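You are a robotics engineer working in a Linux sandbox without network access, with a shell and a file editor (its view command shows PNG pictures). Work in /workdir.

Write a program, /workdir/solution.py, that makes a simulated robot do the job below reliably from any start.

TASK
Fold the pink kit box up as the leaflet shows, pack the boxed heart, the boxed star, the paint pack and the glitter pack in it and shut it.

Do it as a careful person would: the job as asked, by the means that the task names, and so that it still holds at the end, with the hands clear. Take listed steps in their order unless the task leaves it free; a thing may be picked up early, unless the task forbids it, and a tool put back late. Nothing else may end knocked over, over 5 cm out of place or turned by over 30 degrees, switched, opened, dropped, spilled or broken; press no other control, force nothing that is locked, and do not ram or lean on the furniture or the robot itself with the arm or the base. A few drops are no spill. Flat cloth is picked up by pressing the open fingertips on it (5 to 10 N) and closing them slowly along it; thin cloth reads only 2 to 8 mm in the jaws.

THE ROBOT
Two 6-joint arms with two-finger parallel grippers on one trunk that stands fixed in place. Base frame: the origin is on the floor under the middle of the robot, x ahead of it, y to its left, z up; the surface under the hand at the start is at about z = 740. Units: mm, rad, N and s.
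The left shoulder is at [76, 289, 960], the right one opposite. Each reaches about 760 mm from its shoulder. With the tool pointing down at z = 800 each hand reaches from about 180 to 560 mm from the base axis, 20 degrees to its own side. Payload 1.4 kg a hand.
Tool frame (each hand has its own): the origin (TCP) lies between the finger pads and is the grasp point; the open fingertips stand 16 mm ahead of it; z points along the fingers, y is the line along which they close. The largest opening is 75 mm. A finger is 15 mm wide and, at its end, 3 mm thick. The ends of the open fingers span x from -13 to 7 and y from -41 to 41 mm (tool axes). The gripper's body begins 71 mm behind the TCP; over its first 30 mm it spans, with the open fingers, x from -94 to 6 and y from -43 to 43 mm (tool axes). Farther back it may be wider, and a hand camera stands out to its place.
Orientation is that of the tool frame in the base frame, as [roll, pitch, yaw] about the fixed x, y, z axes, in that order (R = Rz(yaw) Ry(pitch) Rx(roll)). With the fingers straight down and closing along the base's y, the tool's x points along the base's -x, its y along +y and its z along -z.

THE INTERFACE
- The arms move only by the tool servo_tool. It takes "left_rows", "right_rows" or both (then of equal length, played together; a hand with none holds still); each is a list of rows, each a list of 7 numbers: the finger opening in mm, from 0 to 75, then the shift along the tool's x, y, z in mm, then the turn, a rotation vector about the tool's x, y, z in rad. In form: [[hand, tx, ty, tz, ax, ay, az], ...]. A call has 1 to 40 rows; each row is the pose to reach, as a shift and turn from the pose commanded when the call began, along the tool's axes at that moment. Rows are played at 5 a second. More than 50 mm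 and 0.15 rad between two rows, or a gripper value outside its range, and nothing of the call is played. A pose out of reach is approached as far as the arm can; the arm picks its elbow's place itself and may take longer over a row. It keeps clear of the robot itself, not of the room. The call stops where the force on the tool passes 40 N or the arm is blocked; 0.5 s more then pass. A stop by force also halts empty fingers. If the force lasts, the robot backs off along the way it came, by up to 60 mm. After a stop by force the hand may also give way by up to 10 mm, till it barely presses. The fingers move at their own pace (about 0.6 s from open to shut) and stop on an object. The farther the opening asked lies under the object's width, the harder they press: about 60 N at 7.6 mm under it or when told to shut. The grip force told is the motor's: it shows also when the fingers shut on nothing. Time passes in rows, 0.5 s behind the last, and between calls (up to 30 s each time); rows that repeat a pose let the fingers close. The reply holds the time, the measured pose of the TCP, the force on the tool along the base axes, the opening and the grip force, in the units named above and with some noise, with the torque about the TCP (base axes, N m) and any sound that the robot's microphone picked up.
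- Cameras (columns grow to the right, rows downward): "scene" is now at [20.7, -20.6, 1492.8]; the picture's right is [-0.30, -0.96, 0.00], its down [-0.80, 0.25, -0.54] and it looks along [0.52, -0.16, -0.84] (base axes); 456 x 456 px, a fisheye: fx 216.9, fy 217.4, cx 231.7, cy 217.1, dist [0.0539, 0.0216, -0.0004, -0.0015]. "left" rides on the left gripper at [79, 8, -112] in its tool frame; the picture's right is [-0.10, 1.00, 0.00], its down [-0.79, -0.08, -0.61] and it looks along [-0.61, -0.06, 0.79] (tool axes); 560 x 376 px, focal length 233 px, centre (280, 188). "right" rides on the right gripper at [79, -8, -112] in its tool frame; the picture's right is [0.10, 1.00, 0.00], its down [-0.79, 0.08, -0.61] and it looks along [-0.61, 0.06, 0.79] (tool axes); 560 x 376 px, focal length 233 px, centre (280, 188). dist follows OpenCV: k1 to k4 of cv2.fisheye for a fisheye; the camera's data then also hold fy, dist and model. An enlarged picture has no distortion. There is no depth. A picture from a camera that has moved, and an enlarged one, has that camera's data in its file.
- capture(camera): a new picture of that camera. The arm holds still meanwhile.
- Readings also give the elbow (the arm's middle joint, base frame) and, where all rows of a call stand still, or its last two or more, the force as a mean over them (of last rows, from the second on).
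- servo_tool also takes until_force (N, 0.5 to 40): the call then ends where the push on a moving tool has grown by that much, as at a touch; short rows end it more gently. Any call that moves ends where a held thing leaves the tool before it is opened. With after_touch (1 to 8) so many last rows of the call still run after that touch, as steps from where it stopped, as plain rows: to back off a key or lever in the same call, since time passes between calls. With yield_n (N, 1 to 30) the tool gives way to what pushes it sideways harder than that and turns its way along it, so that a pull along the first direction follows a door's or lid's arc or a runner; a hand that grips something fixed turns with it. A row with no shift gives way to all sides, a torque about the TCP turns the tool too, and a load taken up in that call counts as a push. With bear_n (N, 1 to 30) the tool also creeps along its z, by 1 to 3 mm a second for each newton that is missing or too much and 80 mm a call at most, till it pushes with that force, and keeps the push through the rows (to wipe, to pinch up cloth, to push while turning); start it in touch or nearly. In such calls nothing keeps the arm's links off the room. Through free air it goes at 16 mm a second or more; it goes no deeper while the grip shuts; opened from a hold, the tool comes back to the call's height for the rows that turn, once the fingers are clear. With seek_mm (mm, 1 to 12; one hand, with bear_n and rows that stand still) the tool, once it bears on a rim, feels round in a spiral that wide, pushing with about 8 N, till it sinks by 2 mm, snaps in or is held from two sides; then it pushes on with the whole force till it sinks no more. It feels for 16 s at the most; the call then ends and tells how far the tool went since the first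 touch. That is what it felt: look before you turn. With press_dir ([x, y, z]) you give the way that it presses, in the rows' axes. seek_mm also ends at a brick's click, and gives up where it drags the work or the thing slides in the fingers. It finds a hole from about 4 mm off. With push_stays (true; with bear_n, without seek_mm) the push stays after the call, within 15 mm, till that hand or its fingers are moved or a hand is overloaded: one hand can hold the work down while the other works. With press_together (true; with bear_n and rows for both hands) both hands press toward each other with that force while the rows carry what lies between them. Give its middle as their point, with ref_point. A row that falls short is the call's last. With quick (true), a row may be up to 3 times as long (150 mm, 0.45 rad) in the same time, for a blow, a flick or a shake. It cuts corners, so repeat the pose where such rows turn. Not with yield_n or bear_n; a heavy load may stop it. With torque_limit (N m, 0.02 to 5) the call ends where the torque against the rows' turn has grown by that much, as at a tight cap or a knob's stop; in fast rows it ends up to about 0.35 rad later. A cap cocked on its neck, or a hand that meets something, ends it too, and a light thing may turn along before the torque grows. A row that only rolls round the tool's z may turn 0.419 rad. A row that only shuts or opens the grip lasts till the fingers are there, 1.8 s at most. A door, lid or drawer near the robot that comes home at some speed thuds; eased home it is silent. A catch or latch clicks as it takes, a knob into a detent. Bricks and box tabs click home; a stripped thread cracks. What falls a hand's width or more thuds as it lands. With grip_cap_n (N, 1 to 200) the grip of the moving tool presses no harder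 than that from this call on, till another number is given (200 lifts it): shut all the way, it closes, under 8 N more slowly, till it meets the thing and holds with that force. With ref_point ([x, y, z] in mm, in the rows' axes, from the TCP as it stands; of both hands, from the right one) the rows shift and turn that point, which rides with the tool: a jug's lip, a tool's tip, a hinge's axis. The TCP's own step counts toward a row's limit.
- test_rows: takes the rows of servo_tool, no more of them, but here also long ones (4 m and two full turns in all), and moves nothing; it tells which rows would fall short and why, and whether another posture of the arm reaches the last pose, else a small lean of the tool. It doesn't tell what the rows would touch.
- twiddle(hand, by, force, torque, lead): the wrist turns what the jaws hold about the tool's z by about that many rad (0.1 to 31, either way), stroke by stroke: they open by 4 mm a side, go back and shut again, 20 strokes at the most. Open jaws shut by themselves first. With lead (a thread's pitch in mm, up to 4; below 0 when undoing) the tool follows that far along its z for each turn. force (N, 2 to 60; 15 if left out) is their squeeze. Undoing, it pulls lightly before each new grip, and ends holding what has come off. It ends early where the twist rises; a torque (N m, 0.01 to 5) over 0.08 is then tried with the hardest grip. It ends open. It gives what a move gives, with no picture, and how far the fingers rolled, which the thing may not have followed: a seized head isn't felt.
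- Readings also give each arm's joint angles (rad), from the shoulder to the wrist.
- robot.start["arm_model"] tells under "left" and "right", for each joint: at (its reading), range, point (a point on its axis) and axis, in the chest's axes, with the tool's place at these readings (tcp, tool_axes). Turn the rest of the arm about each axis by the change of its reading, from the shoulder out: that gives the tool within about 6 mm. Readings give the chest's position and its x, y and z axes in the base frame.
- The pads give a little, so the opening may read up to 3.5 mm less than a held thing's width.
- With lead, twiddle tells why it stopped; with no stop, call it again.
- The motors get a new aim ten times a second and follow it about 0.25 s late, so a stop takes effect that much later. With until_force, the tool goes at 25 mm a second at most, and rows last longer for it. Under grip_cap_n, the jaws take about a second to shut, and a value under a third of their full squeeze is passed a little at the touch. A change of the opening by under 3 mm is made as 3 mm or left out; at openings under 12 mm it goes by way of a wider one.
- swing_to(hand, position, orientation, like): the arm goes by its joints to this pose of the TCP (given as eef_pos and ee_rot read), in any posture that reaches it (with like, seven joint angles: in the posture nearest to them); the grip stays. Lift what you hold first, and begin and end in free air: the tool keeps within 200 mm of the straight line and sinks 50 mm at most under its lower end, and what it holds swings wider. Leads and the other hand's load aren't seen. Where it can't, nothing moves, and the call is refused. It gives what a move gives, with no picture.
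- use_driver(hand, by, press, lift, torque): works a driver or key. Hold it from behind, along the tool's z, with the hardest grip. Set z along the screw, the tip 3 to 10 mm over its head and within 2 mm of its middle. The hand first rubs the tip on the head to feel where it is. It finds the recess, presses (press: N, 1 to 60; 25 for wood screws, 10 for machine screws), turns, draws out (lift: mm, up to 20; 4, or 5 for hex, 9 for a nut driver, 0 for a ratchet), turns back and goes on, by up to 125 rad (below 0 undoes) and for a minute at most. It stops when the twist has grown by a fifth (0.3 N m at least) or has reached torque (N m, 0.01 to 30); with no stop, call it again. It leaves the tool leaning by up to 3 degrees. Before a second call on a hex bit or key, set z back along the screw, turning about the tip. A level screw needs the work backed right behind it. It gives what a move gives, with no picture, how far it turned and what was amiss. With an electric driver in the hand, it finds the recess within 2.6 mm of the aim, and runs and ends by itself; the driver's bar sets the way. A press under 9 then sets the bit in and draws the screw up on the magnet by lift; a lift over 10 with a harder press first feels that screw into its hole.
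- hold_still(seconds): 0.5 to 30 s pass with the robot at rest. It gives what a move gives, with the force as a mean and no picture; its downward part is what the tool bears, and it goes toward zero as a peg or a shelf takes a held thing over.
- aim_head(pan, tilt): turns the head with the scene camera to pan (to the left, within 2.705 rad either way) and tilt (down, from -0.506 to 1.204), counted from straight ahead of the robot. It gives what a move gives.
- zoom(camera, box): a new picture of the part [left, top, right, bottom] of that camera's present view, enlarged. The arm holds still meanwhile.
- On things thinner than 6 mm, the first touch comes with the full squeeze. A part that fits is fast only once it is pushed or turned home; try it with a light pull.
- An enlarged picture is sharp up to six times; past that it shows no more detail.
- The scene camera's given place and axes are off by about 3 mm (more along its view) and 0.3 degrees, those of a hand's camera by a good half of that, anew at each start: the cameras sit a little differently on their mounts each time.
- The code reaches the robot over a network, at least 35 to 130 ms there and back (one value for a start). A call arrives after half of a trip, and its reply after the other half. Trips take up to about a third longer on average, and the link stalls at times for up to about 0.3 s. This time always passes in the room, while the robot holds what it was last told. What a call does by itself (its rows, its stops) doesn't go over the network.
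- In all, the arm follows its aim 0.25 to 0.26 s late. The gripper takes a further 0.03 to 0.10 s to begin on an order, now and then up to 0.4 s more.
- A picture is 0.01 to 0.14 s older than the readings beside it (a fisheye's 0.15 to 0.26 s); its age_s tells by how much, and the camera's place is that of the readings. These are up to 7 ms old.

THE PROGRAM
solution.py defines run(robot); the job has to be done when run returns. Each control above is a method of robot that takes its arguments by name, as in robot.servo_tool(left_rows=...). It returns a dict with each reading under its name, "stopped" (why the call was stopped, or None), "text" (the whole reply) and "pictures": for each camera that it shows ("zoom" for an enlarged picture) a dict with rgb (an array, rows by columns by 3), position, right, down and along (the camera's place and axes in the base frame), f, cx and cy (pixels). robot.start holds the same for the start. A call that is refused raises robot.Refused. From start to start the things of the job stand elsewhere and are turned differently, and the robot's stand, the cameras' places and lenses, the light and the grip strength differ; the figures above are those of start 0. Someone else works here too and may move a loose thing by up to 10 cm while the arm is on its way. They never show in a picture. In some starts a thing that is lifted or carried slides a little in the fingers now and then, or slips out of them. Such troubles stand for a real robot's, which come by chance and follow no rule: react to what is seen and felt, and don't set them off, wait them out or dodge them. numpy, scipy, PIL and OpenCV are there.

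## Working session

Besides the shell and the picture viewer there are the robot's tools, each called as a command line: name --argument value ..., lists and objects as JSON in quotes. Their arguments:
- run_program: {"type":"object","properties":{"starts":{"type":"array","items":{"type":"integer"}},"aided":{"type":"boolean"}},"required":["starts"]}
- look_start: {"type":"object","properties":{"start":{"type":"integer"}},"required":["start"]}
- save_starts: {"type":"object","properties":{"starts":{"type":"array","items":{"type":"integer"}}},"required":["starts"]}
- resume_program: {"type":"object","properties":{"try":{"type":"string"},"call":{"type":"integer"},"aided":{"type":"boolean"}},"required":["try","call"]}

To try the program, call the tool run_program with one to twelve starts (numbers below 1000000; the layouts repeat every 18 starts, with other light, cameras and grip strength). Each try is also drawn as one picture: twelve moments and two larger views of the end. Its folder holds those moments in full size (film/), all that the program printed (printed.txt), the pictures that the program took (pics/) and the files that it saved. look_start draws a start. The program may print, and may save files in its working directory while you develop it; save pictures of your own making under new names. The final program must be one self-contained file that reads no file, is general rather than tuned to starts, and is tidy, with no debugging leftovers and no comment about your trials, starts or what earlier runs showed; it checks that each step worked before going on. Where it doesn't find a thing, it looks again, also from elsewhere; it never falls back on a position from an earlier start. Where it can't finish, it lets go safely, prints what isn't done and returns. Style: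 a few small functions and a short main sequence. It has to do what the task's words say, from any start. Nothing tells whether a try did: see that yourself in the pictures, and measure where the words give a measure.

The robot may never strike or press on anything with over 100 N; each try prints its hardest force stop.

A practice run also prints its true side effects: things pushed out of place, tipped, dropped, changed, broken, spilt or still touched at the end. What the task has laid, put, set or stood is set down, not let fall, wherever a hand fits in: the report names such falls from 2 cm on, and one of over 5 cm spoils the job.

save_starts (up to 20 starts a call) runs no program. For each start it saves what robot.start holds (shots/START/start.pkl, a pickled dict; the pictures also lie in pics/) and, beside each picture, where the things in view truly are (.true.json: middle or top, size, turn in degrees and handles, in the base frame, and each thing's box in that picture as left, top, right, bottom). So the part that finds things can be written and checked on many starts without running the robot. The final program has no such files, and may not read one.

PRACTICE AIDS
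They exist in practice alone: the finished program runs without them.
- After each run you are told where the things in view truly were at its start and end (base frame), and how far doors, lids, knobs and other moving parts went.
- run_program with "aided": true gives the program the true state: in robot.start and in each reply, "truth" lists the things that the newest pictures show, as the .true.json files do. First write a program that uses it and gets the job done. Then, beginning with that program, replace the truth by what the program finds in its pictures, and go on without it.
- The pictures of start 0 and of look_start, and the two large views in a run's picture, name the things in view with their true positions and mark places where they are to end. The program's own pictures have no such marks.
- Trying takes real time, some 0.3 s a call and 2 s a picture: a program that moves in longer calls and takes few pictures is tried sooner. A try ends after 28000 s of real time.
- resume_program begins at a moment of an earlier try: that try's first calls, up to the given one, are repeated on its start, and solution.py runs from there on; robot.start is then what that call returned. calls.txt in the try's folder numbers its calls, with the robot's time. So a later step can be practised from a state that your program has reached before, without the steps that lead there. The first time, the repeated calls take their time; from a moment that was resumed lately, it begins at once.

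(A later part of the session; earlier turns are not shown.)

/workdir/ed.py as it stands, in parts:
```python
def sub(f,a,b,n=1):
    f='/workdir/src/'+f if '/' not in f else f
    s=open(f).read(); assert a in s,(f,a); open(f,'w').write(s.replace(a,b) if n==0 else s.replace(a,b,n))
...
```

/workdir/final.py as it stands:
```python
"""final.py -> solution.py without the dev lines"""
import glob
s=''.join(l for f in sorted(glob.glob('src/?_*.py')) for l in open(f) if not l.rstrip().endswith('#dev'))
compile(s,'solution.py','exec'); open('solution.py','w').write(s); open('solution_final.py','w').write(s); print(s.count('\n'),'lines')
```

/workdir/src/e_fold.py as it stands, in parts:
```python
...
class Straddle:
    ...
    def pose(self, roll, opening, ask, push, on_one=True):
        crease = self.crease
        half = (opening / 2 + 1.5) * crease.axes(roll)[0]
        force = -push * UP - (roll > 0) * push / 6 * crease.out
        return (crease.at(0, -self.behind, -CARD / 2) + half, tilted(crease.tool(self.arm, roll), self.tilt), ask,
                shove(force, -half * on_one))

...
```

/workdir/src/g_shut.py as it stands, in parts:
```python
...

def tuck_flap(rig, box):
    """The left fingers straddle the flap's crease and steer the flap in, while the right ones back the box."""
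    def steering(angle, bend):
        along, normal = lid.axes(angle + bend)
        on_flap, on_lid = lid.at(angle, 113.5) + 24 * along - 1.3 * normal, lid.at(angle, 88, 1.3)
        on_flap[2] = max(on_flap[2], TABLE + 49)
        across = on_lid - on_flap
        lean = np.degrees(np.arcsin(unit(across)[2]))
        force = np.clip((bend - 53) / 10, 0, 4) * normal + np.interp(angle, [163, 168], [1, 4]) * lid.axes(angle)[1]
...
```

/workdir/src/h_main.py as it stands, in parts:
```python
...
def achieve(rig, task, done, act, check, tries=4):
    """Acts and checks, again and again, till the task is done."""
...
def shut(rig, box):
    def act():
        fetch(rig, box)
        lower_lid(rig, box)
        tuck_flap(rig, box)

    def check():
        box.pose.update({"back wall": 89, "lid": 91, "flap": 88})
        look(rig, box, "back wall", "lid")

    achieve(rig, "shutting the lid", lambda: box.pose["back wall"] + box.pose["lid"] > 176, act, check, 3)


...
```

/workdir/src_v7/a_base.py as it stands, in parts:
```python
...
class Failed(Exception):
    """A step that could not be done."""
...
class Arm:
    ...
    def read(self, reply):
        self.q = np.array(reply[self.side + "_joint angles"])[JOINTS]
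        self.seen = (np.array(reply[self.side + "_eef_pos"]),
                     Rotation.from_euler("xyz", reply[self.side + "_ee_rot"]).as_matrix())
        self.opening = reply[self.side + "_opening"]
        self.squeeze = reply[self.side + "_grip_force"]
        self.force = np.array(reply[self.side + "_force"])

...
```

```bash
cd /workdir; python3 - <<'E'
from ed import *
old=open('src_v7/g_shut.py').read(); new=open('src/g_shut.py').read()
open('src/g_shut.py','w').write(old[:old.index('def tuck_flap')]+new[new.index('def tuck_flap'):])
sub('h_main.py','''    achieve(rig, "shutting the lid", lambda: box.pose["back wall"] + box.pose["lid"] > 176, act, check, 3)
''','''    achieve(rig, "lowering the lid", lambda: box.pose["lid"] > 30, act, check)
    if box.pose["back wall"] + box.pose["lid"] < 176:
        raise Failed("the lid has sprung open again")
''')
E
sed -n '/def tuck_flap/,$p' src/g_shut.py | sed -n '20,45p'; grep -h -B4 -A3 "!! " runs/052_*/dev.txt | grep -v "^--" | cut -c1-170 | grep -E "take|grip|!|stuck|look|packed" | head -50
```

```text
           (foot + box.R @ vec(0, 8, 10),))
    rig.go(backing, (foot + 4 * UP,), (foot,), (None, None, None, shove(-20 * UP)), step=5)
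    tell(backing, box); snap(rig, box, 'backed')  #dev
    trim = rig.track(arm, steering(150, 70), steering(150, 85), steering(151, 100), trim=trim)
    for bend in (128, 140, 150):
        way = ((152, bend - 15), (153, bend), (156, bend), (159, bend), (162, bend), (165, bend - 5), (168, bend - 15))
        keep = trim; trim = rig.track(arm, *[steering(*w) for w in way[:4]], trim=trim); tell(arm, box); snap(rig, box, 'a159'); way = way[4:]  #dev
        last = rig.track(arm, *[steering(*w) for w in way], trim=trim)
        tell(arm, box); snap(rig, box, 'a171'); trim = keep  #dev
        if arm.where()[0][2] < TABLE + 66:
            break
    else:
        raise Failed("the flap does not get past the front wall")
    rig.track(arm, *[steering(*w) for w in ((171, 100), (175, 92), (178, 88), (181, 88))], trim=last)
    tell(arm, box); snap(rig, box, 'a181')  #dev
    rig.wait(20)
    rig.lift_off(backing)
    tip = arm.where()[0]
    rig.go(arm, (tip, None, None, FREE), (tip + 8 * UP,), step=2)
    rig.go(arm, (tip + 80 * UP,), step=10)
[61] take glitter pack right 26.0 tilt 15 [490.  -27.8] [-1.8 -1. ] 1 strain 0
[65] !! moving the glitter pack aside the item is not in the fingers
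[73] take glitter pack right 40.0 tilt 15 [407.1 -73.1] [ 1.3 -1. ] -1 strain 0
[370] take paint pack right 26.0 tilt 15 [ 500.9 -359.1] [-0.2 -1.5] -1 strain 0
[374]   grip 25.5 [0.3 0.  3. ]
[376]   ! stopped in row 5 (right hand): the held thing left the tool; the commanded pose is now the measured one
[377] !! packing the paint pack the item is not in the fingers
[383] look [377.    0.5 181.4] q0.89 err [5.  0.5 0.4]
[383] packed? paint pack True [-21.6 -23.   11. ]
[384] look [377.    0.5 181.4] q0.89 err [5.  0.5 0.4]
[439] look [370.2   9.2 176. ] q0.83 err [3.2 1.2 0. ]
[439] packed? boxed heart False [-114.1 -256.3    8. ]
[443] take boxed heart left 56.0 tilt 15 [500.7 258.8] [-4.1  1.9] 0 strain 0
[446] !! packing the boxed heart the fingers do not get round the boxed heart
[450] look [370.2   9.8 176.3] q0.82 err [3.2 1.8 0.3]
[450] packed? boxed heart False [-172.5 -256.9    8. ]
[44] take paint pack right 26.0 tilt 15 [ 316.9 -268. ] [-1.   0.9] 0 strain 0
[48] !! moving the paint pack aside the item is not in the fingers
[56] take paint pack right 26.0 tilt 15 [ 369.4 -265.4] [-0.8 -0.2] 0 strain 0
[290] !! locking the front wall the ears are in the inner wall's way
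[294] look [385.8 -32.2 179.7] q0.93 err [ 6.8  1.8 -0.3] FW 52/? IW 100/2
[295] look [385.8 -32.2 179.8] q0.93 err [ 6.8  1.8 -0.2] FW 52/? IW 101/2
[250] !! locking the front wall the ears are in the inner wall's way
[254] look [387.2 -33.  179.4] q0.87 err [-0.8  2.   0.4] FW 55/? IW 117/2
[255] look [387.2 -33.2 179.4] q0.87 err [-0.8  1.8  0.4] FW 56/? IW 107/2
[404] look [381.5  -5.  182.2] q0.90 err [0.5 0.  0.2]
[404] packed? glitter pack False [-106.9  356.4    8. ]
[408] take glitter pack right 26.0 tilt 15 [ 499.7 -357.7] [-2.8  3.2] 0 strain 0
[412] !! packing the glitter pack the item is not in the fingers
[416] look [381.2  -6.  182.2] q0.90 err [ 0.2 -1.   0.2]
[416] packed? glitter pack False [-166.4  299.6    8. ]
```

```bash
cd /workdir; python3 final.py; python3 -m pyflakes solution.py 2>&1 | head; awk 'length>125' solution.py | wc -l; grep -n "#" solution.py
```

```text
1323 lines
python3.13: No module named pyflakes
11
83:        self.limits[2, 0] += 0.56  # a nearly straight elbow follows badly
307:# The flat blank: each panel's parent and outline. The first edge is its crease. Side 1 is at +x, side -1 mirrors it.
```

run_program --starts '[1000,1001,1002,1003,1004,1005,1006,1007,1008,1009,1010,1011]'

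```text
start 1000: the program ran to its end; ended at 1220 s after 472 calls; force stops 1, the hardest at 40 N; side effects: none; picture: runs/058_start1000/film.png
truly, at the start (base frame, mm): pink kit box middle [293.0, 33.0, 741.0], turned -98.0 degrees; boxed heart middle [428.0, 360.0, 748.0], turned -68.0 degrees; pink kit box inside top [295.0, 32.0, 743.0], turned -98.0 degrees; boxed star middle [472.0, 228.0, 748.0], turned 19.0 degrees; paint pack middle [313.0, -188.0, 748.0], turned 40.0 degrees; glitter pack middle [545.0, -152.0, 748.0], turned 94.0 degrees; pink kit box right back ear middle [362.0, -86.0, 741.0], turned to 0.0 degrees (shut 90.0, open 0.0); pink kit box right side middle [279.0, -76.0, 741.0], turned to 0.0 degrees (shut 90.0, open 0.0); pink kit box right lid wing middle [445.0, -87.0, 741.0], turned to 0.0 degrees (shut 90.0, open 0.0); pink kit box right front ear middle [193.0, -64.0, 741.0], turned to -0.0 degrees (shut 90.0, open 0.0); pink kit box back wall middle [377.0, 22.0, 741.0], turned to -0.0 degrees (shut 90.0, open 0.0); pink kit box lid middle [455.0, 11.0, 741.0], turned to -0.0 degrees (shut 90.0, open 0.0); pink kit box front wall middle [210.0, 44.0, 741.0], turned to -0.0 degrees (shut 90.0, open 0.0); pink kit box lid flap middle [529.0, 2.0, 741.0], turned to 0.0 degrees (shut 90.0, open 0.0); pink kit box left back ear middle [390.0, 130.0, 741.0], turned to 0.0 degrees (shut 90.0, open 0.0); pink kit box left side middle [308.0, 141.0, 741.0], turned to 0.0 degrees (shut 90.0, open 0.0)
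truly, at the end (base frame, mm): pink kit box middle [356.0, -5.0, 741.0], turned 176.0 degrees; boxed star middle [318.0, -25.0, 751.0], turned 177.0 degrees; end wall middle [308.0, -630.0, 762.0], turned -93.0 degrees; end wall middle [238.0, -630.0, 762.0], turned -87.0 degrees; long wall middle [388.0, -615.0, 762.0], turned -92.0 degrees; pink kit box wall top middle [360.0, 54.0, 787.0], turned to 88.8 degrees (shut 90.0, open 0.0); pink kit box back wall middle [351.0, -67.0, 764.0], turned to 87.0 degrees (shut 90.0, open 0.0); pink kit box front wall middle [361.0, 57.0, 764.0], turned to 89.3 degrees (shut 90.0, open 0.0); pink kit box lid flap middle [360.0, 45.0, 772.0], turned to 88.3 degrees (shut 90.0, open 0.0); pink kit box inner wall middle [360.0, 50.0, 765.0], turned to 90.3 degrees (shut 90.0, open 0.0); long wall middle [458.0, -615.0, 762.0], turned -88.0 degrees; pink kit box lid middle [356.0, -12.0, 789.0], turned to 90.8 degrees (shut 90.0, open 0.0); pink kit box right lid wing middle [276.0, -3.0, 772.0], turned to 96.5 degrees (shut 90.0, open 0.0); pink kit box right side middle [270.0, 2.0, 764.0], turned to 89.6 degrees (shut 90.0, open 0.0); pink kit box left lid wing middle [435.0, -15.0, 772.0], turned to 97.8 degrees (shut 90.0, open 0.0); pink kit box left side middle [443.0, -11.0, 764.0], turned to 89.1 degrees (shut 90.0, open 0.0)
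truly, parts that move: pink kit box right back ear turns from 90 (shut) to 0 (open) degrees: 0 at the start, -1.5 to 144.3 on the way, 89.3 at the end; pink kit box right side turns from 90 (shut) to 0 (open) degrees: 0 at the start, 0 to 135 on the way, 89.6 at the end; pink kit box right lid wing turns from 90 (shut) to 0 (open) degrees: 0 at the start, 0 to 162 on the way, 96.5 at the end; pink kit box right front ear turns from 90 (shut) to 0 (open) degrees: -0 at the start, -1.5 to 144.1 on the way, 89.6 at the end; pink kit box back wall turns from 90 (shut) to 0 (open) degrees: -0 at the start, -2.8 to 90.6 on the way, 87 at the end; pink kit box lid turns from 90 (shut) to 0 (open) degrees: -0 at the start, -0.2 to 90.8 on the way, 90.8 at the end; pink kit box front wall turns from 90 (shut) to 0 (open) degrees: -0 at the start, -2.9 to 90.7 on the way, 89.3 at the end; pink kit box lid flap turns from 90 (shut) to 0 (open) degrees: 0 at the start, 0 to 112.9 on the way, 88.3 at the end
The box is folded, packed and shut.

start 1001: the program ran to its end; ended at 1232 s after 456 calls; force stops 0; side effects: none; picture: runs/058_start1001/film.png
truly, at the start (base frame, mm): pink kit box middle [408.0, -2.0, 741.0], turned -127.0 degrees; boxed heart middle [246.0, 257.0, 748.0], turned -73.0 degrees; pink kit box inside top [409.0, -3.0, 743.0], turned -127.0 degrees; boxed star middle [471.0, 282.0, 748.0], turned 9.0 degrees; paint pack middle [491.0, -351.0, 748.0], turned -104.0 degrees; glitter pack middle [348.0, -369.0, 748.0], turned 136.0 degrees; pink kit box inner wall middle [299.0, 80.0, 741.0], turned to 0.0 degrees (shut 90.0, open 0.0); pink kit box wall top middle [320.0, 65.0, 741.0], turned to -0.0 degrees (shut 90.0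, open 0.0); pink kit box front wall middle [341.0, 49.0, 741.0], turned to -0.0 degrees (shut 90.0, open 0.0); pink kit box left front ear middle [404.0, 138.0, 741.0], turned to -0.0 degrees (shut 90.0, open 0.0); pink kit box right front ear middle [273.0, -36.0, 741.0], turned to -0.0 degrees (shut 90.0, open 0.0); pink kit box right side middle [342.0, -89.0, 741.0], turned to 0.0 degrees (shut 90.0, open 0.0); pink kit box left side middle [474.0, 86.0, 741.0], turned to 0.0 degrees (shut 90.0, open 0.0); pink kit box right back ear middle [409.0, -139.0, 741.0], turned to 0.0 degrees (shut 90.0, open 0.0); pink kit box right lid wing middle [481.0, -180.0, 741.0], turned to 0.0 degrees (shut 90.0, open 0.0); pink kit box back wall middle [475.0, -52.0, 741.0], turned to -0.0 degrees (shut 90.0, open 0.0)
truly, at the end (base frame, mm): pink kit box middle [378.0, -2.0, 741.0], turned 178.0 degrees; boxed star middle [343.0, -28.0, 751.0], turned 177.0 degrees; pink kit box wall top middle [380.0, 57.0, 787.0], turned to 89.1 degrees (shut 90.0, open 0.0); pink kit box back wall middle [375.0, -65.0, 764.0], turned to 87.1 degrees (shut 90.0, open 0.0); pink kit box front wall middle [380.0, 60.0, 764.0], turned to 89.3 degrees (shut 90.0, open 0.0); pink kit box lid flap middle [380.0, 48.0, 771.0], turned to 87.8 degrees (shut 90.0, open 0.0); pink kit box inner wall middle [380.0, 53.0, 764.0], turned to 90.0 degrees (shut 90.0, open 0.0); end wall middle [288.0, -680.0, 762.0], turned -87.0 degrees; pink kit box lid middle [377.0, -9.0, 788.0], turned to 91.5 degrees (shut 90.0, open 0.0); end wall middle [358.0, -680.0, 762.0], turned -93.0 degrees; pink kit box right lid wing middle [297.0, -3.0, 771.0], turned to 93.7 degrees (shut 90.0, open 0.0); pink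 kit box right side middle [291.0, 2.0, 764.0], turned to 90.2 degrees (shut 90.0, open 0.0); long wall middle [438.0, -665.0, 762.0], turned -92.0 degrees; pink kit box left lid wing middle [457.0, -9.0, 772.0], turned to 97.7 degrees (shut 90.0, open 0.0); long wall middle [508.0, -665.0, 762.0], turned -88.0 degrees; pink kit box left side middle [464.0, -5.0, 764.0], turned to 89.2 degrees (shut 90.0, open 0.0)
truly, parts that move: pink kit box inner wall turns from 90 (shut) to 0 (open) degrees: 0 at the start, 0 to 108.2 on the way, 90 at the end; pink kit box wall top turns from 90 (shut) to 0 (open) degrees: -0 at the start, -0.3 to 92.9 on the way, 89.1 at the end; pink kit box front wall turns from 90 (shut) to 0 (open) degrees: -0 at the start, -1.7 to 90.8 on the way, 89.3 at the end; pink kit box left front ear turns from 90 (shut) to 0 (open) degrees: -0 at the start, -3.8 to 143.7 on the way, 89.6 at the end; pink kit box right front ear turns from 90 (shut) to 0 (open) degrees: -0 at the start, -9.4 to 144.2 on the way, 89.6 at the end; pink kit box right side turns from 90 (shut) to 0 (open) degrees: 0 at the start, 0 to 139 on the way, 90.2 at the end; pink kit box left side turns from 90 (shut) to 0 (open) degrees: 0 at the start, 0 to 136.3 on the way, 89.2 at the end; pink kit box right back ear turns from 90 (shut) to 0 (open) degrees: 0 at the start, -9.4 to 144.4 on the way, 89.4 at the end
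Trouble while packing the boxed star: the item is not in the fingers.
The box is folded, packed and shut.

start 1002: the program ran to its end; ended at 1220 s after 460 calls; force stops 1, the hardest at 40 N; side effects: none; picture: runs/058_start1002/film.png
truly, at the start (base frame, mm): pink kit box middle [466.0, 39.0, 741.0], turned -89.0 degrees; boxed heart middle [454.0, 389.0, 748.0], turned 141.0 degrees; pink kit box inside top [468.0, 39.0, 743.0], turned -89.0 degrees; boxed star middle [502.0, 263.0, 748.0], turned 70.0 degrees; paint pack middle [328.0, -167.0, 748.0], turned -64.0 degrees; glitter pack middle [511.0, -140.0, 748.0], turned -8.0 degrees; pink kit box left front ear middle [378.0, 147.0, 741.0], turned to -0.0 degrees (shut 90.0, open 0.0); pink kit box inner wall middle [331.0, 37.0, 741.0], turned to 0.0 degrees (shut 90.0, open 0.0); pink kit box right front ear middle [381.0, -71.0, 741.0], turned to -0.0 degrees (shut 90.0, open 0.0); pink kit box wall top middle [356.0, 37.0, 741.0], turned to -0.0 degrees (shut 90.0, open 0.0); pink kit box front wall middle [382.0, 38.0, 741.0], turned to -0.0 degrees (shut 90.0, open 0.0); pink kit box left side middle [465.0, 148.0, 741.0], turned to 0.0 degrees (shut 90.0, open 0.0); pink kit box right side middle [468.0, -70.0, 741.0], turned to 0.0 degrees (shut 90.0, open 0.0); pink kit box left back ear middle [548.0, 149.0, 741.0], turned to 0.0 degrees (shut 90.0, open 0.0); pink kit box back wall middle [551.0, 40.0, 741.0], turned to -0.0 degrees (shut 90.0, open 0.0); pink kit box right back ear middle [551.0, -69.0, 741.0], turned to 0.0 degrees (shut 90.0, open 0.0)
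truly, at the end (base frame, mm): pink kit box middle [364.0, -3.0, 741.0], turned 180.0 degrees; boxed star middle [328.0, -30.0, 751.0], turned 0.0 degrees; end wall middle [338.0, -580.0, 762.0], turned -87.0 degrees; end wall middle [408.0, -580.0, 762.0], turned -93.0 degrees; pink kit box right back ear middle [303.0, -61.0, 764.0], turned to 89.3 degrees (shut 90.0, open 0.0); pink kit box wall top middle [364.0, 56.0, 787.0], turned to 89.5 degrees (shut 90.0, open 0.0); pink kit box back wall middle [364.0, -66.0, 764.0], turned to 87.0 degrees (shut 90.0, open 0.0); pink kit box front wall middle [364.0, 59.0, 764.0], turned to 89.3 degrees (shut 90.0, open 0.0); long wall middle [488.0, -565.0, 762.0], turned -92.0 degrees; pink kit box lid flap middle [364.0, 47.0, 772.0], turned to 88.0 degrees (shut 90.0, open 0.0); pink kit box inner wall middle [364.0, 52.0, 764.0], turned to 89.6 degrees (shut 90.0, open 0.0); pink kit box lid middle [364.0, -10.0, 788.0], turned to 91.2 degrees (shut 90.0, open 0.0); pink kit box right lid wing middle [284.0, -7.0, 772.0], turned to 95.8 degrees (shut 90.0, open 0.0); pink kit box right side middle [277.0, -3.0, 764.0], turned to 89.4 degrees (shut 90.0, open 0.0); long wall middle [558.0, -565.0, 762.0], turned -88.0 degrees; pink kit box left lid wing middle [445.0, -7.0, 772.0], turned to 94.3 degrees (shut 90.0, open 0.0)
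truly, parts that move: pink kit box left front ear turns from 90 (shut) to 0 (open) degrees: -0 at the start, -1.3 to 143.9 on the way, 89.6 at the end; pink kit box inner wall turns from 90 (shut) to 0 (open) degrees: 0 at the start, 0 to 107.6 on the way, 89.6 at the end; pink kit box right front ear turns from 90 (shut) to 0 (open) degrees: -0 at the start, -1.7 to 144.8 on the way, 89.6 at the end; pink kit box wall top turns from 90 (shut) to 0 (open) degrees: -0 at the start, -0.2 to 94 on the way, 89.5 at the end; pink kit box front wall turns from 90 (shut) to 0 (open) degrees: -0 at the start, -2.7 to 90.7 on the way, 89.3 at the end; pink kit box left side turns from 90 (shut) to 0 (open) degrees: 0 at the start, 0 to 134.9 on the way, 89.1 at the end; pink kit box right side turns from 90 (shut) to 0 (open) degrees: 0 at the start, 0 to 135.1 on the way, 89.4 at the end; pink kit box left back ear turns from 90 (shut) to 0 (open) degrees: 0 at the start, -1.3 to 144.3 on the way, 89.3 at the end
The box is folded, packed and shut.

start 1003: the program ran to its end; ended at 1161 s after 451 calls; force stops 0; side effects: none; picture: runs/058_start1003/film.png
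truly, at the start (base frame, mm): pink kit box middle [391.0, 108.0, 741.0], turned 120.0 degrees; boxed heart middle [399.0, 367.0, 748.0], turned -130.0 degrees; pink kit box inside top [390.0, 107.0, 743.0], turned 120.0 degrees; boxed star middle [584.0, 266.0, 748.0], turned -146.0 degrees; paint pack middle [283.0, -165.0, 748.0], turned -56.0 degrees; glitter pack middle [544.0, -48.0, 748.0], turned 168.0 degrees; pink kit box left lid wing middle [296.0, -60.0, 741.0], turned to 0.0 degrees (shut 90.0, open 0.0); pink kit box lid middle [249.0, 27.0, 741.0], turned to -0.0 degrees (shut 90.0, open 0.0); pink kit box lid flap middle [185.0, -10.0, 741.0], turned to 0.0 degrees (shut 90.0, open 0.0); pink kit box left back ear middle [373.0, -28.0, 741.0], turned to 0.0 degrees (shut 90.0, open 0.0); pink kit box back wall middle [318.0, 66.0, 741.0], turned to -0.0 degrees (shut 90.0, open 0.0); pink kit box right side middle [337.0, 203.0, 741.0], turned to 0.0 degrees (shut 90.0, open 0.0); pink kit box right front ear middle [413.0, 246.0, 741.0], turned to -0.0 degrees (shut 90.0, open 0.0); pink kit box right lid wing middle [198.0, 111.0, 741.0], turned to 0.0 degrees (shut 90.0, open 0.0); pink kit box right back ear middle [265.0, 161.0, 741.0], turned to 0.0 degrees (shut 90.0, open 0.0); pink kit box left side middle [445.0, 13.0, 741.0], turned to -0.0 degrees (shut 90.0, open 0.0)
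truly, at the end (base frame, mm): pink kit box middle [380.0, -5.0, 741.0], turned 178.0 degrees; boxed star middle [344.0, -27.0, 751.0], turned -1.0 degrees; end wall middle [288.0, -580.0, 762.0], turned -87.0 degrees; end wall middle [358.0, -580.0, 762.0], turned -93.0 degrees; long wall middle [438.0, -565.0, 762.0], turned -92.0 degrees; pink kit box back wall middle [377.0, -68.0, 764.0], turned to 87.1 degrees (shut 90.0, open 0.0); pink kit box wall top middle [382.0, 53.0, 787.0], turned to 87.9 degrees (shut 90.0, open 0.0); pink kit box front wall middle [382.0, 56.0, 764.0], turned to 89.3 degrees (shut 90.0, open 0.0); long wall middle [508.0, -565.0, 762.0], turned -88.0 degrees; pink kit box inner wall middle [382.0, 49.0, 765.0], turned to 91.2 degrees (shut 90.0, open 0.0); pink kit box lid flap middle [382.0, 45.0, 770.0], turned to 87.3 degrees (shut 90.0, open 0.0); pink kit box lid middle [379.0, -13.0, 787.0], turned to 92.1 degrees (shut 90.0, open 0.0); pink kit box right lid wing middle [300.0, -7.0, 771.0], turned to 98.7 degrees (shut 90.0, open 0.0); pink kit box right side middle [293.0, -2.0, 764.0], turned to 89.6 degrees (shut 90.0, open 0.0); pink kit box left lid wing middle [460.0, -13.0, 771.0], turned to 93.7 degrees (shut 90.0, open 0.0); pink kit box left side middle [466.0, -9.0, 764.0], turned to 89.1 degrees (shut 90.0, open 0.0)
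truly, parts that move: pink kit box left lid wing turns from 90 (shut) to 0 (open) degrees: 0 at the start, 0 to 161.1 on the way, 93.7 at the end; pink kit box lid turns from 90 (shut) to 0 (open) degrees: -0 at the start, -0.2 to 92.1 on the way, 92.1 at the end; pink kit box lid flap turns from 90 (shut) to 0 (open) degrees: 0 at the start, 0 to 113.1 on the way, 87.3 at the end; pink kit box left back ear turns from 90 (shut) to 0 (open) degrees: 0 at the start, 0 to 144.5 on the way, 89.3 at the end; pink kit box back wall turns from 90 (shut) to 0 (open) degrees: -0 at the start, -1.7 to 90.6 on the way, 87.1 at the end; pink kit box right side turns from 90 (shut) to 0 (open) degrees: 0 at the start, 0 to 141.3 on the way, 89.6 at the end; pink kit box right front ear turns from 90 (shut) to 0 (open) degrees: -0 at the start, -14.4 to 144 on the way, 89.6 at the end; pink kit box right lid wing turns from 90 (shut) to 0 (open) degrees: 0 at the start, 0 to 165.6 on the way, 98.7 at the end
The box is folded, packed and shut.

start 1004: the program ran to its end; ended at 1251 s after 474 calls; force stops 0; side effects: none; picture: runs/058_start1004/film.png
truly, at the start (base frame, mm): pink kit box middle [401.0, 88.0, 741.0], turned 73.0 degrees; boxed heart middle [306.0, 333.0, 748.0], turned 177.0 degrees; pink kit box inside top [400.0, 88.0, 743.0], turned 73.0 degrees; boxed star middle [457.0, 259.0, 748.0], turned -15.0 degrees; paint pack middle [361.0, -163.0, 748.0], turned -4.0 degrees; glitter pack middle [506.0, -153.0, 748.0], turned 10.0 degrees; pink kit box right back ear middle [353.0, 216.0, 741.0], turned to 0.0 degrees (shut 90.0, open 0.0); pink kit box left back ear middle [289.0, 8.0, 741.0], turned to 0.0 degrees (shut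 90.0, open 0.0); pink kit box right lid wing middle [272.0, 230.0, 741.0], turned to 0.0 degrees (shut 90.0, open 0.0); pink kit box left lid wing middle [214.0, 42.0, 741.0], turned to 0.0 degrees (shut 90.0, open 0.0); pink kit box left side middle [369.0, -17.0, 741.0], turned to 0.0 degrees (shut 90.0, open 0.0); pink kit box back wall middle [321.0, 112.0, 741.0], turned to -0.0 degrees (shut 90.0, open 0.0); pink kit box right side middle [433.0, 192.0, 741.0], turned to 0.0 degrees (shut 90.0, open 0.0); pink kit box lid middle [245.0, 136.0, 741.0], turned to -0.0 degrees (shut 90.0, open 0.0); pink kit box lid flap middle [174.0, 157.0, 741.0], turned to 0.0 degrees (shut 90.0, open 0.0); pink kit box left front ear middle [452.0, -42.0, 741.0], turned to -0.0 degrees (shut 90.0, open 0.0)
truly, at the end (base frame, mm): pink kit box middle [372.0, -6.0, 741.0], turned 179.0 degrees; pink kit box inside top [372.0, -8.0, 743.0], turned 179.0 degrees; boxed star middle [336.0, -35.0, 751.0], turned 179.0 degrees; end wall middle [308.0, -580.0, 762.0], turned -93.0 degrees; end wall middle [238.0, -580.0, 762.0], turned -87.0 degrees; long wall middle [388.0, -565.0, 762.0], turned -92.0 degrees; long wall middle [458.0, -565.0, 762.0], turned -88.0 degrees; pink kit box back wall middle [371.0, -69.0, 764.0], turned to 87.2 degrees (shut 90.0, open 0.0); pink kit box wall top middle [374.0, 53.0, 787.0], turned to 89.7 degrees (shut 90.0, open 0.0); pink kit box front wall middle [374.0, 56.0, 764.0], turned to 89.3 degrees (shut 90.0, open 0.0); pink kit box inner wall middle [374.0, 49.0, 764.0], turned to 89.4 degrees (shut 90.0, open 0.0); pink kit box lid flap middle [373.0, 44.0, 769.0], turned to 87.0 degrees (shut 90.0, open 0.0); pink kit box lid middle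 [372.0, -13.0, 787.0], turned to 92.5 degrees (shut 90.0, open 0.0); pink kit box right lid wing middle [292.0, -9.0, 770.0], turned to 97.3 degrees (shut 90.0, open 0.0); pink kit box right side middle [285.0, -4.0, 764.0], turned to 89.3 degrees (shut 90.0, open 0.0); pink kit box left lid wing middle [453.0, -12.0, 770.0], turned to 93.2 degrees (shut 90.0, open 0.0)
truly, parts that move: pink kit box right back ear turns from 90 (shut) to 0 (open) degrees: 0 at the start, -9.1 to 143.8 on the way, 89.3 at the end; pink kit box left back ear turns from 90 (shut) to 0 (open) degrees: 0 at the start, -7.3 to 144.6 on the way, 89.3 at the end; pink kit box right lid wing turns from 90 (shut) to 0 (open) degrees: 0 at the start, 0 to 163.9 on the way, 97.3 at the end; pink kit box left lid wing turns from 90 (shut) to 0 (open) degrees: 0 at the start, 0 to 157 on the way, 93.2 at the end; pink kit box left side turns from 90 (shut) to 0 (open) degrees: 0 at the start, 0 to 138 on the way, 89.4 at the end; pink kit box back wall turns from 90 (shut) to 0 (open) degrees: -0 at the start, -1 to 90.6 on the way, 87.2 at the end; pink kit box right side turns from 90 (shut) to 0 (open) degrees: 0 at the start, 0 to 138.8 on the way, 89.3 at the end; pink kit box lid turns from 90 (shut) to 0 (open) degrees: -0 at the start, -0.2 to 92.5 on the way, 92.5 at the end
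The box is folded, packed and shut.

start 1005: the program ran to its end; ended at 1267 s after 503 calls; force stops 1, the hardest at 40 N; side effects: none; picture: runs/058_start1005/film.png
truly, at the start (base frame, mm): pink kit box middle [451.0, 178.0, 741.0], turned -69.0 degrees; boxed heart middle [317.0, 328.0, 748.0], turned 168.0 degrees; pink kit box inside top [453.0, 179.0, 743.0], turned -69.0 degrees; boxed star middle [529.0, 428.0, 748.0], turned 49.0 degrees; paint pack middle [322.0, -116.0, 748.0], turned -161.0 degrees; glitter pack middle [491.0, -28.0, 748.0], turned 86.0 degrees; pink kit box inner wall middle [325.0, 129.0, 741.0], turned to 0.0 degrees (shut 90.0, open 0.0); pink kit box right front ear middle [410.0, 45.0, 741.0], turned to -0.0 degrees (shut 90.0, open 0.0); pink kit box wall top middle [349.0, 138.0, 741.0], turned to -0.0 degrees (shut 90.0, open 0.0); pink kit box front wall middle [373.0, 147.0, 741.0], turned to -0.0 degrees (shut 90.0, open 0.0); pink kit box left front ear middle [331.0, 248.0, 741.0], turned to -0.0 degrees (shut 90.0, open 0.0); pink kit box left side middle [412.0, 280.0, 741.0], turned to 0.0 degrees (shut 90.0, open 0.0); pink kit box right side middle [491.0, 76.0, 741.0], turned to 0.0 degrees (shut 90.0, open 0.0); pink kit box left back ear middle [490.0, 310.0, 741.0], turned to 0.0 degrees (shut 90.0, open 0.0); pink kit box right back ear middle [569.0, 107.0, 741.0], turned to 0.0 degrees (shut 90.0, open 0.0); pink kit box back wall middle [530.0, 209.0, 741.0], turned to -0.0 degrees (shut 90.0, open 0.0)
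truly, at the end (base frame, mm): pink kit box middle [363.0, -4.0, 741.0], turned 173.0 degrees; pink kit box inside top [363.0, -5.0, 743.0], turned 173.0 degrees; boxed star middle [328.0, -25.0, 751.0], turned 173.0 degrees; end wall middle [338.0, -530.0, 762.0], turned -87.0 degrees; end wall middle [408.0, -530.0, 762.0], turned -93.0 degrees; long wall middle [488.0, -515.0, 762.0], turned -92.0 degrees; pink kit box back wall middle [356.0, -66.0, 764.0], turned to 87.2 degrees (shut 90.0, open 0.0); pink kit box wall top middle [370.0, 54.0, 787.0], turned to 89.1 degrees (shut 90.0, open 0.0); pink kit box front wall middle [370.0, 58.0, 764.0], turned to 89.3 degrees (shut 90.0, open 0.0); pink kit box inner wall middle [370.0, 51.0, 764.0], turned to 90.0 degrees (shut 90.0, open 0.0); pink kit box lid flap middle [369.0, 46.0, 769.0], turned to 86.8 degrees (shut 90.0, open 0.0); pink kit box lid middle [363.0, -11.0, 787.0], turned to 92.6 degrees (shut 90.0, open 0.0); long wall middle [558.0, -515.0, 762.0], turned -88.0 degrees; pink kit box right lid wing middle [283.0, 1.0, 770.0], turned to 97.4 degrees (shut 90.0, open 0.0); pink kit box right side middle [278.0, 6.0, 764.0], turned to 90.5 degrees (shut 90.0, open 0.0); pink kit box left lid wing middle [442.0, -17.0, 770.0], turned to 97.0 degrees (shut 90.0, open 0.0)
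truly, parts that move: pink kit box inner wall turns from 90 (shut) to 0 (open) degrees: 0 at the start, 0 to 108.1 on the way, 90 at the end; pink kit box right front ear turns from 90 (shut) to 0 (open) degrees: -0 at the start, -0.2 to 144.1 on the way, 89.6 at the end; pink kit box wall top turns from 90 (shut) to 0 (open) degrees: -0 at the start, -0.3 to 97.7 on the way, 89.1 at the end; pink kit box front wall turns from 90 (shut) to 0 (open) degrees: -0 at the start, -1.5 to 91.3 on the way, 89.3 at the end; pink kit box left front ear turns from 90 (shut) to 0 (open) degrees: -0 at the start, -0.1 to 144.1 on the way, 89.6 at the end; pink kit box left side turns from 90 (shut) to 0 (open) degrees: 0 at the start, 0 to 130.2 on the way, 89.2 at the end; pink kit box right side turns from 90 (shut) to 0 (open) degrees: 0 at the start, 0 to 133.1 on the way, 90.5 at the end; pink kit box left back ear turns from 90 (shut) to 0 (open) degrees: 0 at the start, 0 to 144.5 on the way, 89.3 at the end
Trouble while locking the front wall: the ears are in the inner wall's way.
The box is folded, packed and shut.

start 1006: the program ran to its end; ended at 1391 s after 537 calls; force stops 0; side effects: none; picture: runs/058_start1006/film.png
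truly, at the start (base frame, mm): pink kit box middle [409.0, 42.0, 741.0], turned -105.0 degrees; boxed heart middle [553.0, 237.0, 748.0], turned -28.0 degrees; pink kit box inside top [410.0, 42.0, 743.0], turned -105.0 degrees; boxed star middle [434.0, 252.0, 748.0], turned 8.0 degrees; paint pack middle [598.0, -223.0, 748.0], turned 0.0 degrees; glitter pack middle [496.0, -169.0, 748.0], turned -29.0 degrees; pink kit box left front ear middle [353.0, 170.0, 741.0], turned to -0.0 degrees (shut 90.0, open 0.0); pink kit box left side middle [437.0, 148.0, 741.0], turned to 0.0 degrees (shut 90.0, open 0.0); pink kit box front wall middle [327.0, 64.0, 741.0], turned to -0.0 degrees (shut 90.0, open 0.0); pink kit box wall top middle [302.0, 71.0, 741.0], turned to -0.0 degrees (shut 90.0, open 0.0); pink kit box inner wall middle [278.0, 77.0, 741.0], turned to -0.0 degrees (shut 90.0, open 0.0); pink kit box left back ear middle [518.0, 126.0, 741.0], turned to 0.0 degrees (shut 90.0, open 0.0); pink kit box back wall middle [490.0, 20.0, 741.0], turned to -0.0 degrees (shut 90.0, open 0.0); pink kit box right front ear middle [297.0, -41.0, 741.0], turned to -0.0 degrees (shut 90.0, open 0.0); end wall middle [338.0, -630.0, 762.0], turned -87.0 degrees; pink kit box right side middle [380.0, -63.0, 741.0], turned to 0.0 degrees (shut 90.0, open 0.0)
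truly, at the end (base frame, mm): pink kit box middle [361.0, -9.0, 741.0], turned 177.0 degrees; pink kit box inside top [361.0, -11.0, 743.0], turned 177.0 degrees; boxed star middle [324.0, -33.0, 751.0], turned 178.0 degrees; pink kit box back wall middle [358.0, -72.0, 764.0], turned to 87.1 degrees (shut 90.0, open 0.0); end wall middle [338.0, -630.0, 762.0], turned -87.0 degrees; pink kit box wall top middle [364.0, 49.0, 787.0], turned to 90.1 degrees (shut 90.0, open 0.0); pink kit box front wall middle [364.0, 53.0, 764.0], turned to 89.3 degrees (shut 90.0, open 0.0); pink kit box lid flap middle [364.0, 41.0, 770.0], turned to 87.5 degrees (shut 90.0, open 0.0); pink kit box inner wall middle [364.0, 46.0, 764.0], turned to 89.0 degrees (shut 90.0, open 0.0); end wall middle [408.0, -630.0, 762.0], turned -93.0 degrees; pink kit box lid middle [361.0, -16.0, 787.0], turned to 91.8 degrees (shut 90.0, open 0.0); pink kit box right lid wing middle [280.0, -9.0, 771.0], turned to 93.4 degrees (shut 90.0, open 0.0); pink kit box right side middle [274.0, -4.0, 764.0], turned to 89.5 degrees (shut 90.0, open 0.0); long wall middle [488.0, -615.0, 762.0], turned -92.0 degrees; pink kit box left lid wing middle [441.0, -18.0, 771.0], turned to 95.8 degrees (shut 90.0, open 0.0); pink kit box left side middle [448.0, -14.0, 764.0], turned to 89.2 degrees (shut 90.0, open 0.0)
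truly, parts that move: pink kit box left front ear turns from 90 (shut) to 0 (open) degrees: -0 at the start, -8.7 to 144.7 on the way, 89.6 at the end; pink kit box left side turns from 90 (shut) to 0 (open) degrees: 0 at the start, 0 to 138.6 on the way, 89.2 at the end; pink kit box front wall turns from 90 (shut) to 0 (open) degrees: -0 at the start, -2.2 to 95.6 on the way, 89.3 at the end; pink kit box wall top turns from 90 (shut) to 0 (open) degrees: -0 at the start, -0.2 to 97.4 on the way, 90.1 at the end; pink kit box inner wall turns from 90 (shut) to 0 (open) degrees: -0 at the start, -0 to 109.3 on the way, 89 at the end; pink kit box left back ear turns from 90 (shut) to 0 (open) degrees: 0 at the start, -8.7 to 144.5 on the way, 89.3 at the end; pink kit box back wall turns from 90 (shut) to 0 (open) degrees: -0 at the start, -2 to 90.6 on the way, 87.1 at the end; pink kit box right front ear turns from 90 (shut) to 0 (open) degrees: -0 at the start, -0 to 144.8 on the way, 89.6 at the end
Trouble while locking the front wall: the ears are in the inner wall's way.
The box is folded, packed and shut.

start 1007: the program ran to its end; ended at 1385 s after 538 calls; force stops 2, the hardest at 40 N; side effects: none; picture: runs/058_start1007/film.png
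truly, at the start (base frame, mm): pink kit box middle [426.0, 76.0, 741.0], turned -97.0 degrees; boxed heart middle [515.0, 393.0, 748.0], turned -154.0 degrees; pink kit box inside top [428.0, 76.0, 743.0], turned -97.0 degrees; boxed star middle [603.0, 285.0, 748.0], turned 173.0 degrees; paint pack middle [332.0, -235.0, 748.0], turned 28.0 degrees; glitter pack middle [459.0, -212.0, 748.0], turned 72.0 degrees; pink kit box right front ear middle [327.0, -23.0, 741.0], turned to -0.0 degrees (shut 90.0, open 0.0); pink kit box right side middle [414.0, -33.0, 741.0], turned to 0.0 degrees (shut 90.0, open 0.0); pink kit box inner wall middle [291.0, 91.0, 741.0], turned to 0.0 degrees (shut 90.0, open 0.0); pink kit box wall top middle [317.0, 88.0, 741.0], turned to -0.0 degrees (shut 90.0, open 0.0); pink kit box front wall middle [342.0, 85.0, 741.0], turned to -0.0 degrees (shut 90.0, open 0.0); pink kit box right back ear middle [497.0, -42.0, 741.0], turned to 0.0 degrees (shut 90.0, open 0.0); pink kit box back wall middle [510.0, 66.0, 741.0], turned to -0.0 degrees (shut 90.0, open 0.0); pink kit box left front ear middle [352.0, 194.0, 741.0], turned to -0.0 degrees (shut 90.0, open 0.0); pink kit box left side middle [439.0, 184.0, 741.0], turned to 0.0 degrees (shut 90.0, open 0.0); pink kit box right lid wing middle [580.0, -41.0, 741.0], turned to 0.0 degrees (shut 90.0, open 0.0)
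truly, at the end (base frame, mm): pink kit box middle [375.0, -2.0, 741.0], turned -178.0 degrees; pink kit box inside top [375.0, -4.0, 743.0], turned -178.0 degrees; boxed star middle [341.0, -29.0, 751.0], turned 2.0 degrees; end wall middle [338.0, -630.0, 762.0], turned -87.0 degrees; pink kit box back wall middle [378.0, -65.0, 764.0], turned to 87.2 degrees (shut 90.0, open 0.0); pink kit box wall top middle [373.0, 56.0, 787.0], turned to 89.6 degrees (shut 90.0, open 0.0); pink kit box front wall middle [373.0, 59.0, 764.0], turned to 89.4 degrees (shut 90.0, open 0.0); end wall middle [408.0, -630.0, 762.0], turned -93.0 degrees; pink kit box inner wall middle [373.0, 52.0, 764.0], turned to 89.5 degrees (shut 90.0, open 0.0); pink kit box lid flap middle [373.0, 48.0, 768.0], turned to 86.7 degrees (shut 90.0, open 0.0); pink kit box right lid wing middle [295.0, -10.0, 770.0], turned to 96.3 degrees (shut 90.0, open 0.0); pink kit box lid middle [376.0, -10.0, 786.0], turned to 92.8 degrees (shut 90.0, open 0.0); pink kit box right side middle [289.0, -6.0, 764.0], turned to 90.5 degrees (shut 90.0, open 0.0); long wall middle [488.0, -615.0, 762.0], turned -92.0 degrees; pink kit box left lid wing middle [456.0, -4.0, 770.0], turned to 94.7 degrees (shut 90.0, open 0.0); long wall middle [558.0, -615.0, 762.0], turned -88.0 degrees
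truly, parts that move: pink kit box right front ear turns from 90 (shut) to 0 (open) degrees: -0 at the start, -0 to 144.4 on the way, 89.6 at the end; pink kit box right side turns from 90 (shut) to 0 (open) degrees: 0 at the start, 0 to 126 on the way, 90.5 at the end; pink kit box inner wall turns from 90 (shut) to 0 (open) degrees: 0 at the start, 0 to 109 on the way, 89.5 at the end; pink kit box wall top turns from 90 (shut) to 0 (open) degrees: -0 at the start, -0.2 to 97.5 on the way, 89.6 at the end; pink kit box front wall turns from 90 (shut) to 0 (open) degrees: -0 at the start, -2.9 to 97.9 on the way, 89.4 at the end; pink kit box right back ear turns from 90 (shut) to 0 (open) degrees: 0 at the start, 0 to 144.3 on the way, 89.4 at the end; pink kit box back wall turns from 90 (shut) to 0 (open) degrees: -0 at the start, -3.8 to 90.6 on the way, 87.2 at the end; pink kit box left front ear turns from 90 (shut) to 0 (open) degrees: -0 at the start, -7.2 to 144.5 on the way, 89.6 at the end
Trouble while folding the side: a move was stopped: stopped in row 22 (right hand): the force on the tool passed its limit at 40 N (the readings are from after the stop); the commanded pose is now the measured one.
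Trouble while folding the side: a move was stopped: stopped in row 22 (right hand): the force on the tool passed its limit at 40 N (the readings are from after the stop); the commanded pose is now the measured one.
Trouble while locking the front wall: the ears are in the inner wall's way.
The box is folded, packed and shut.

start 1008: the program ran to its end; ended at 1228 s after 473 calls; force stops 0; side effects: none; picture: runs/058_start1008/film.png
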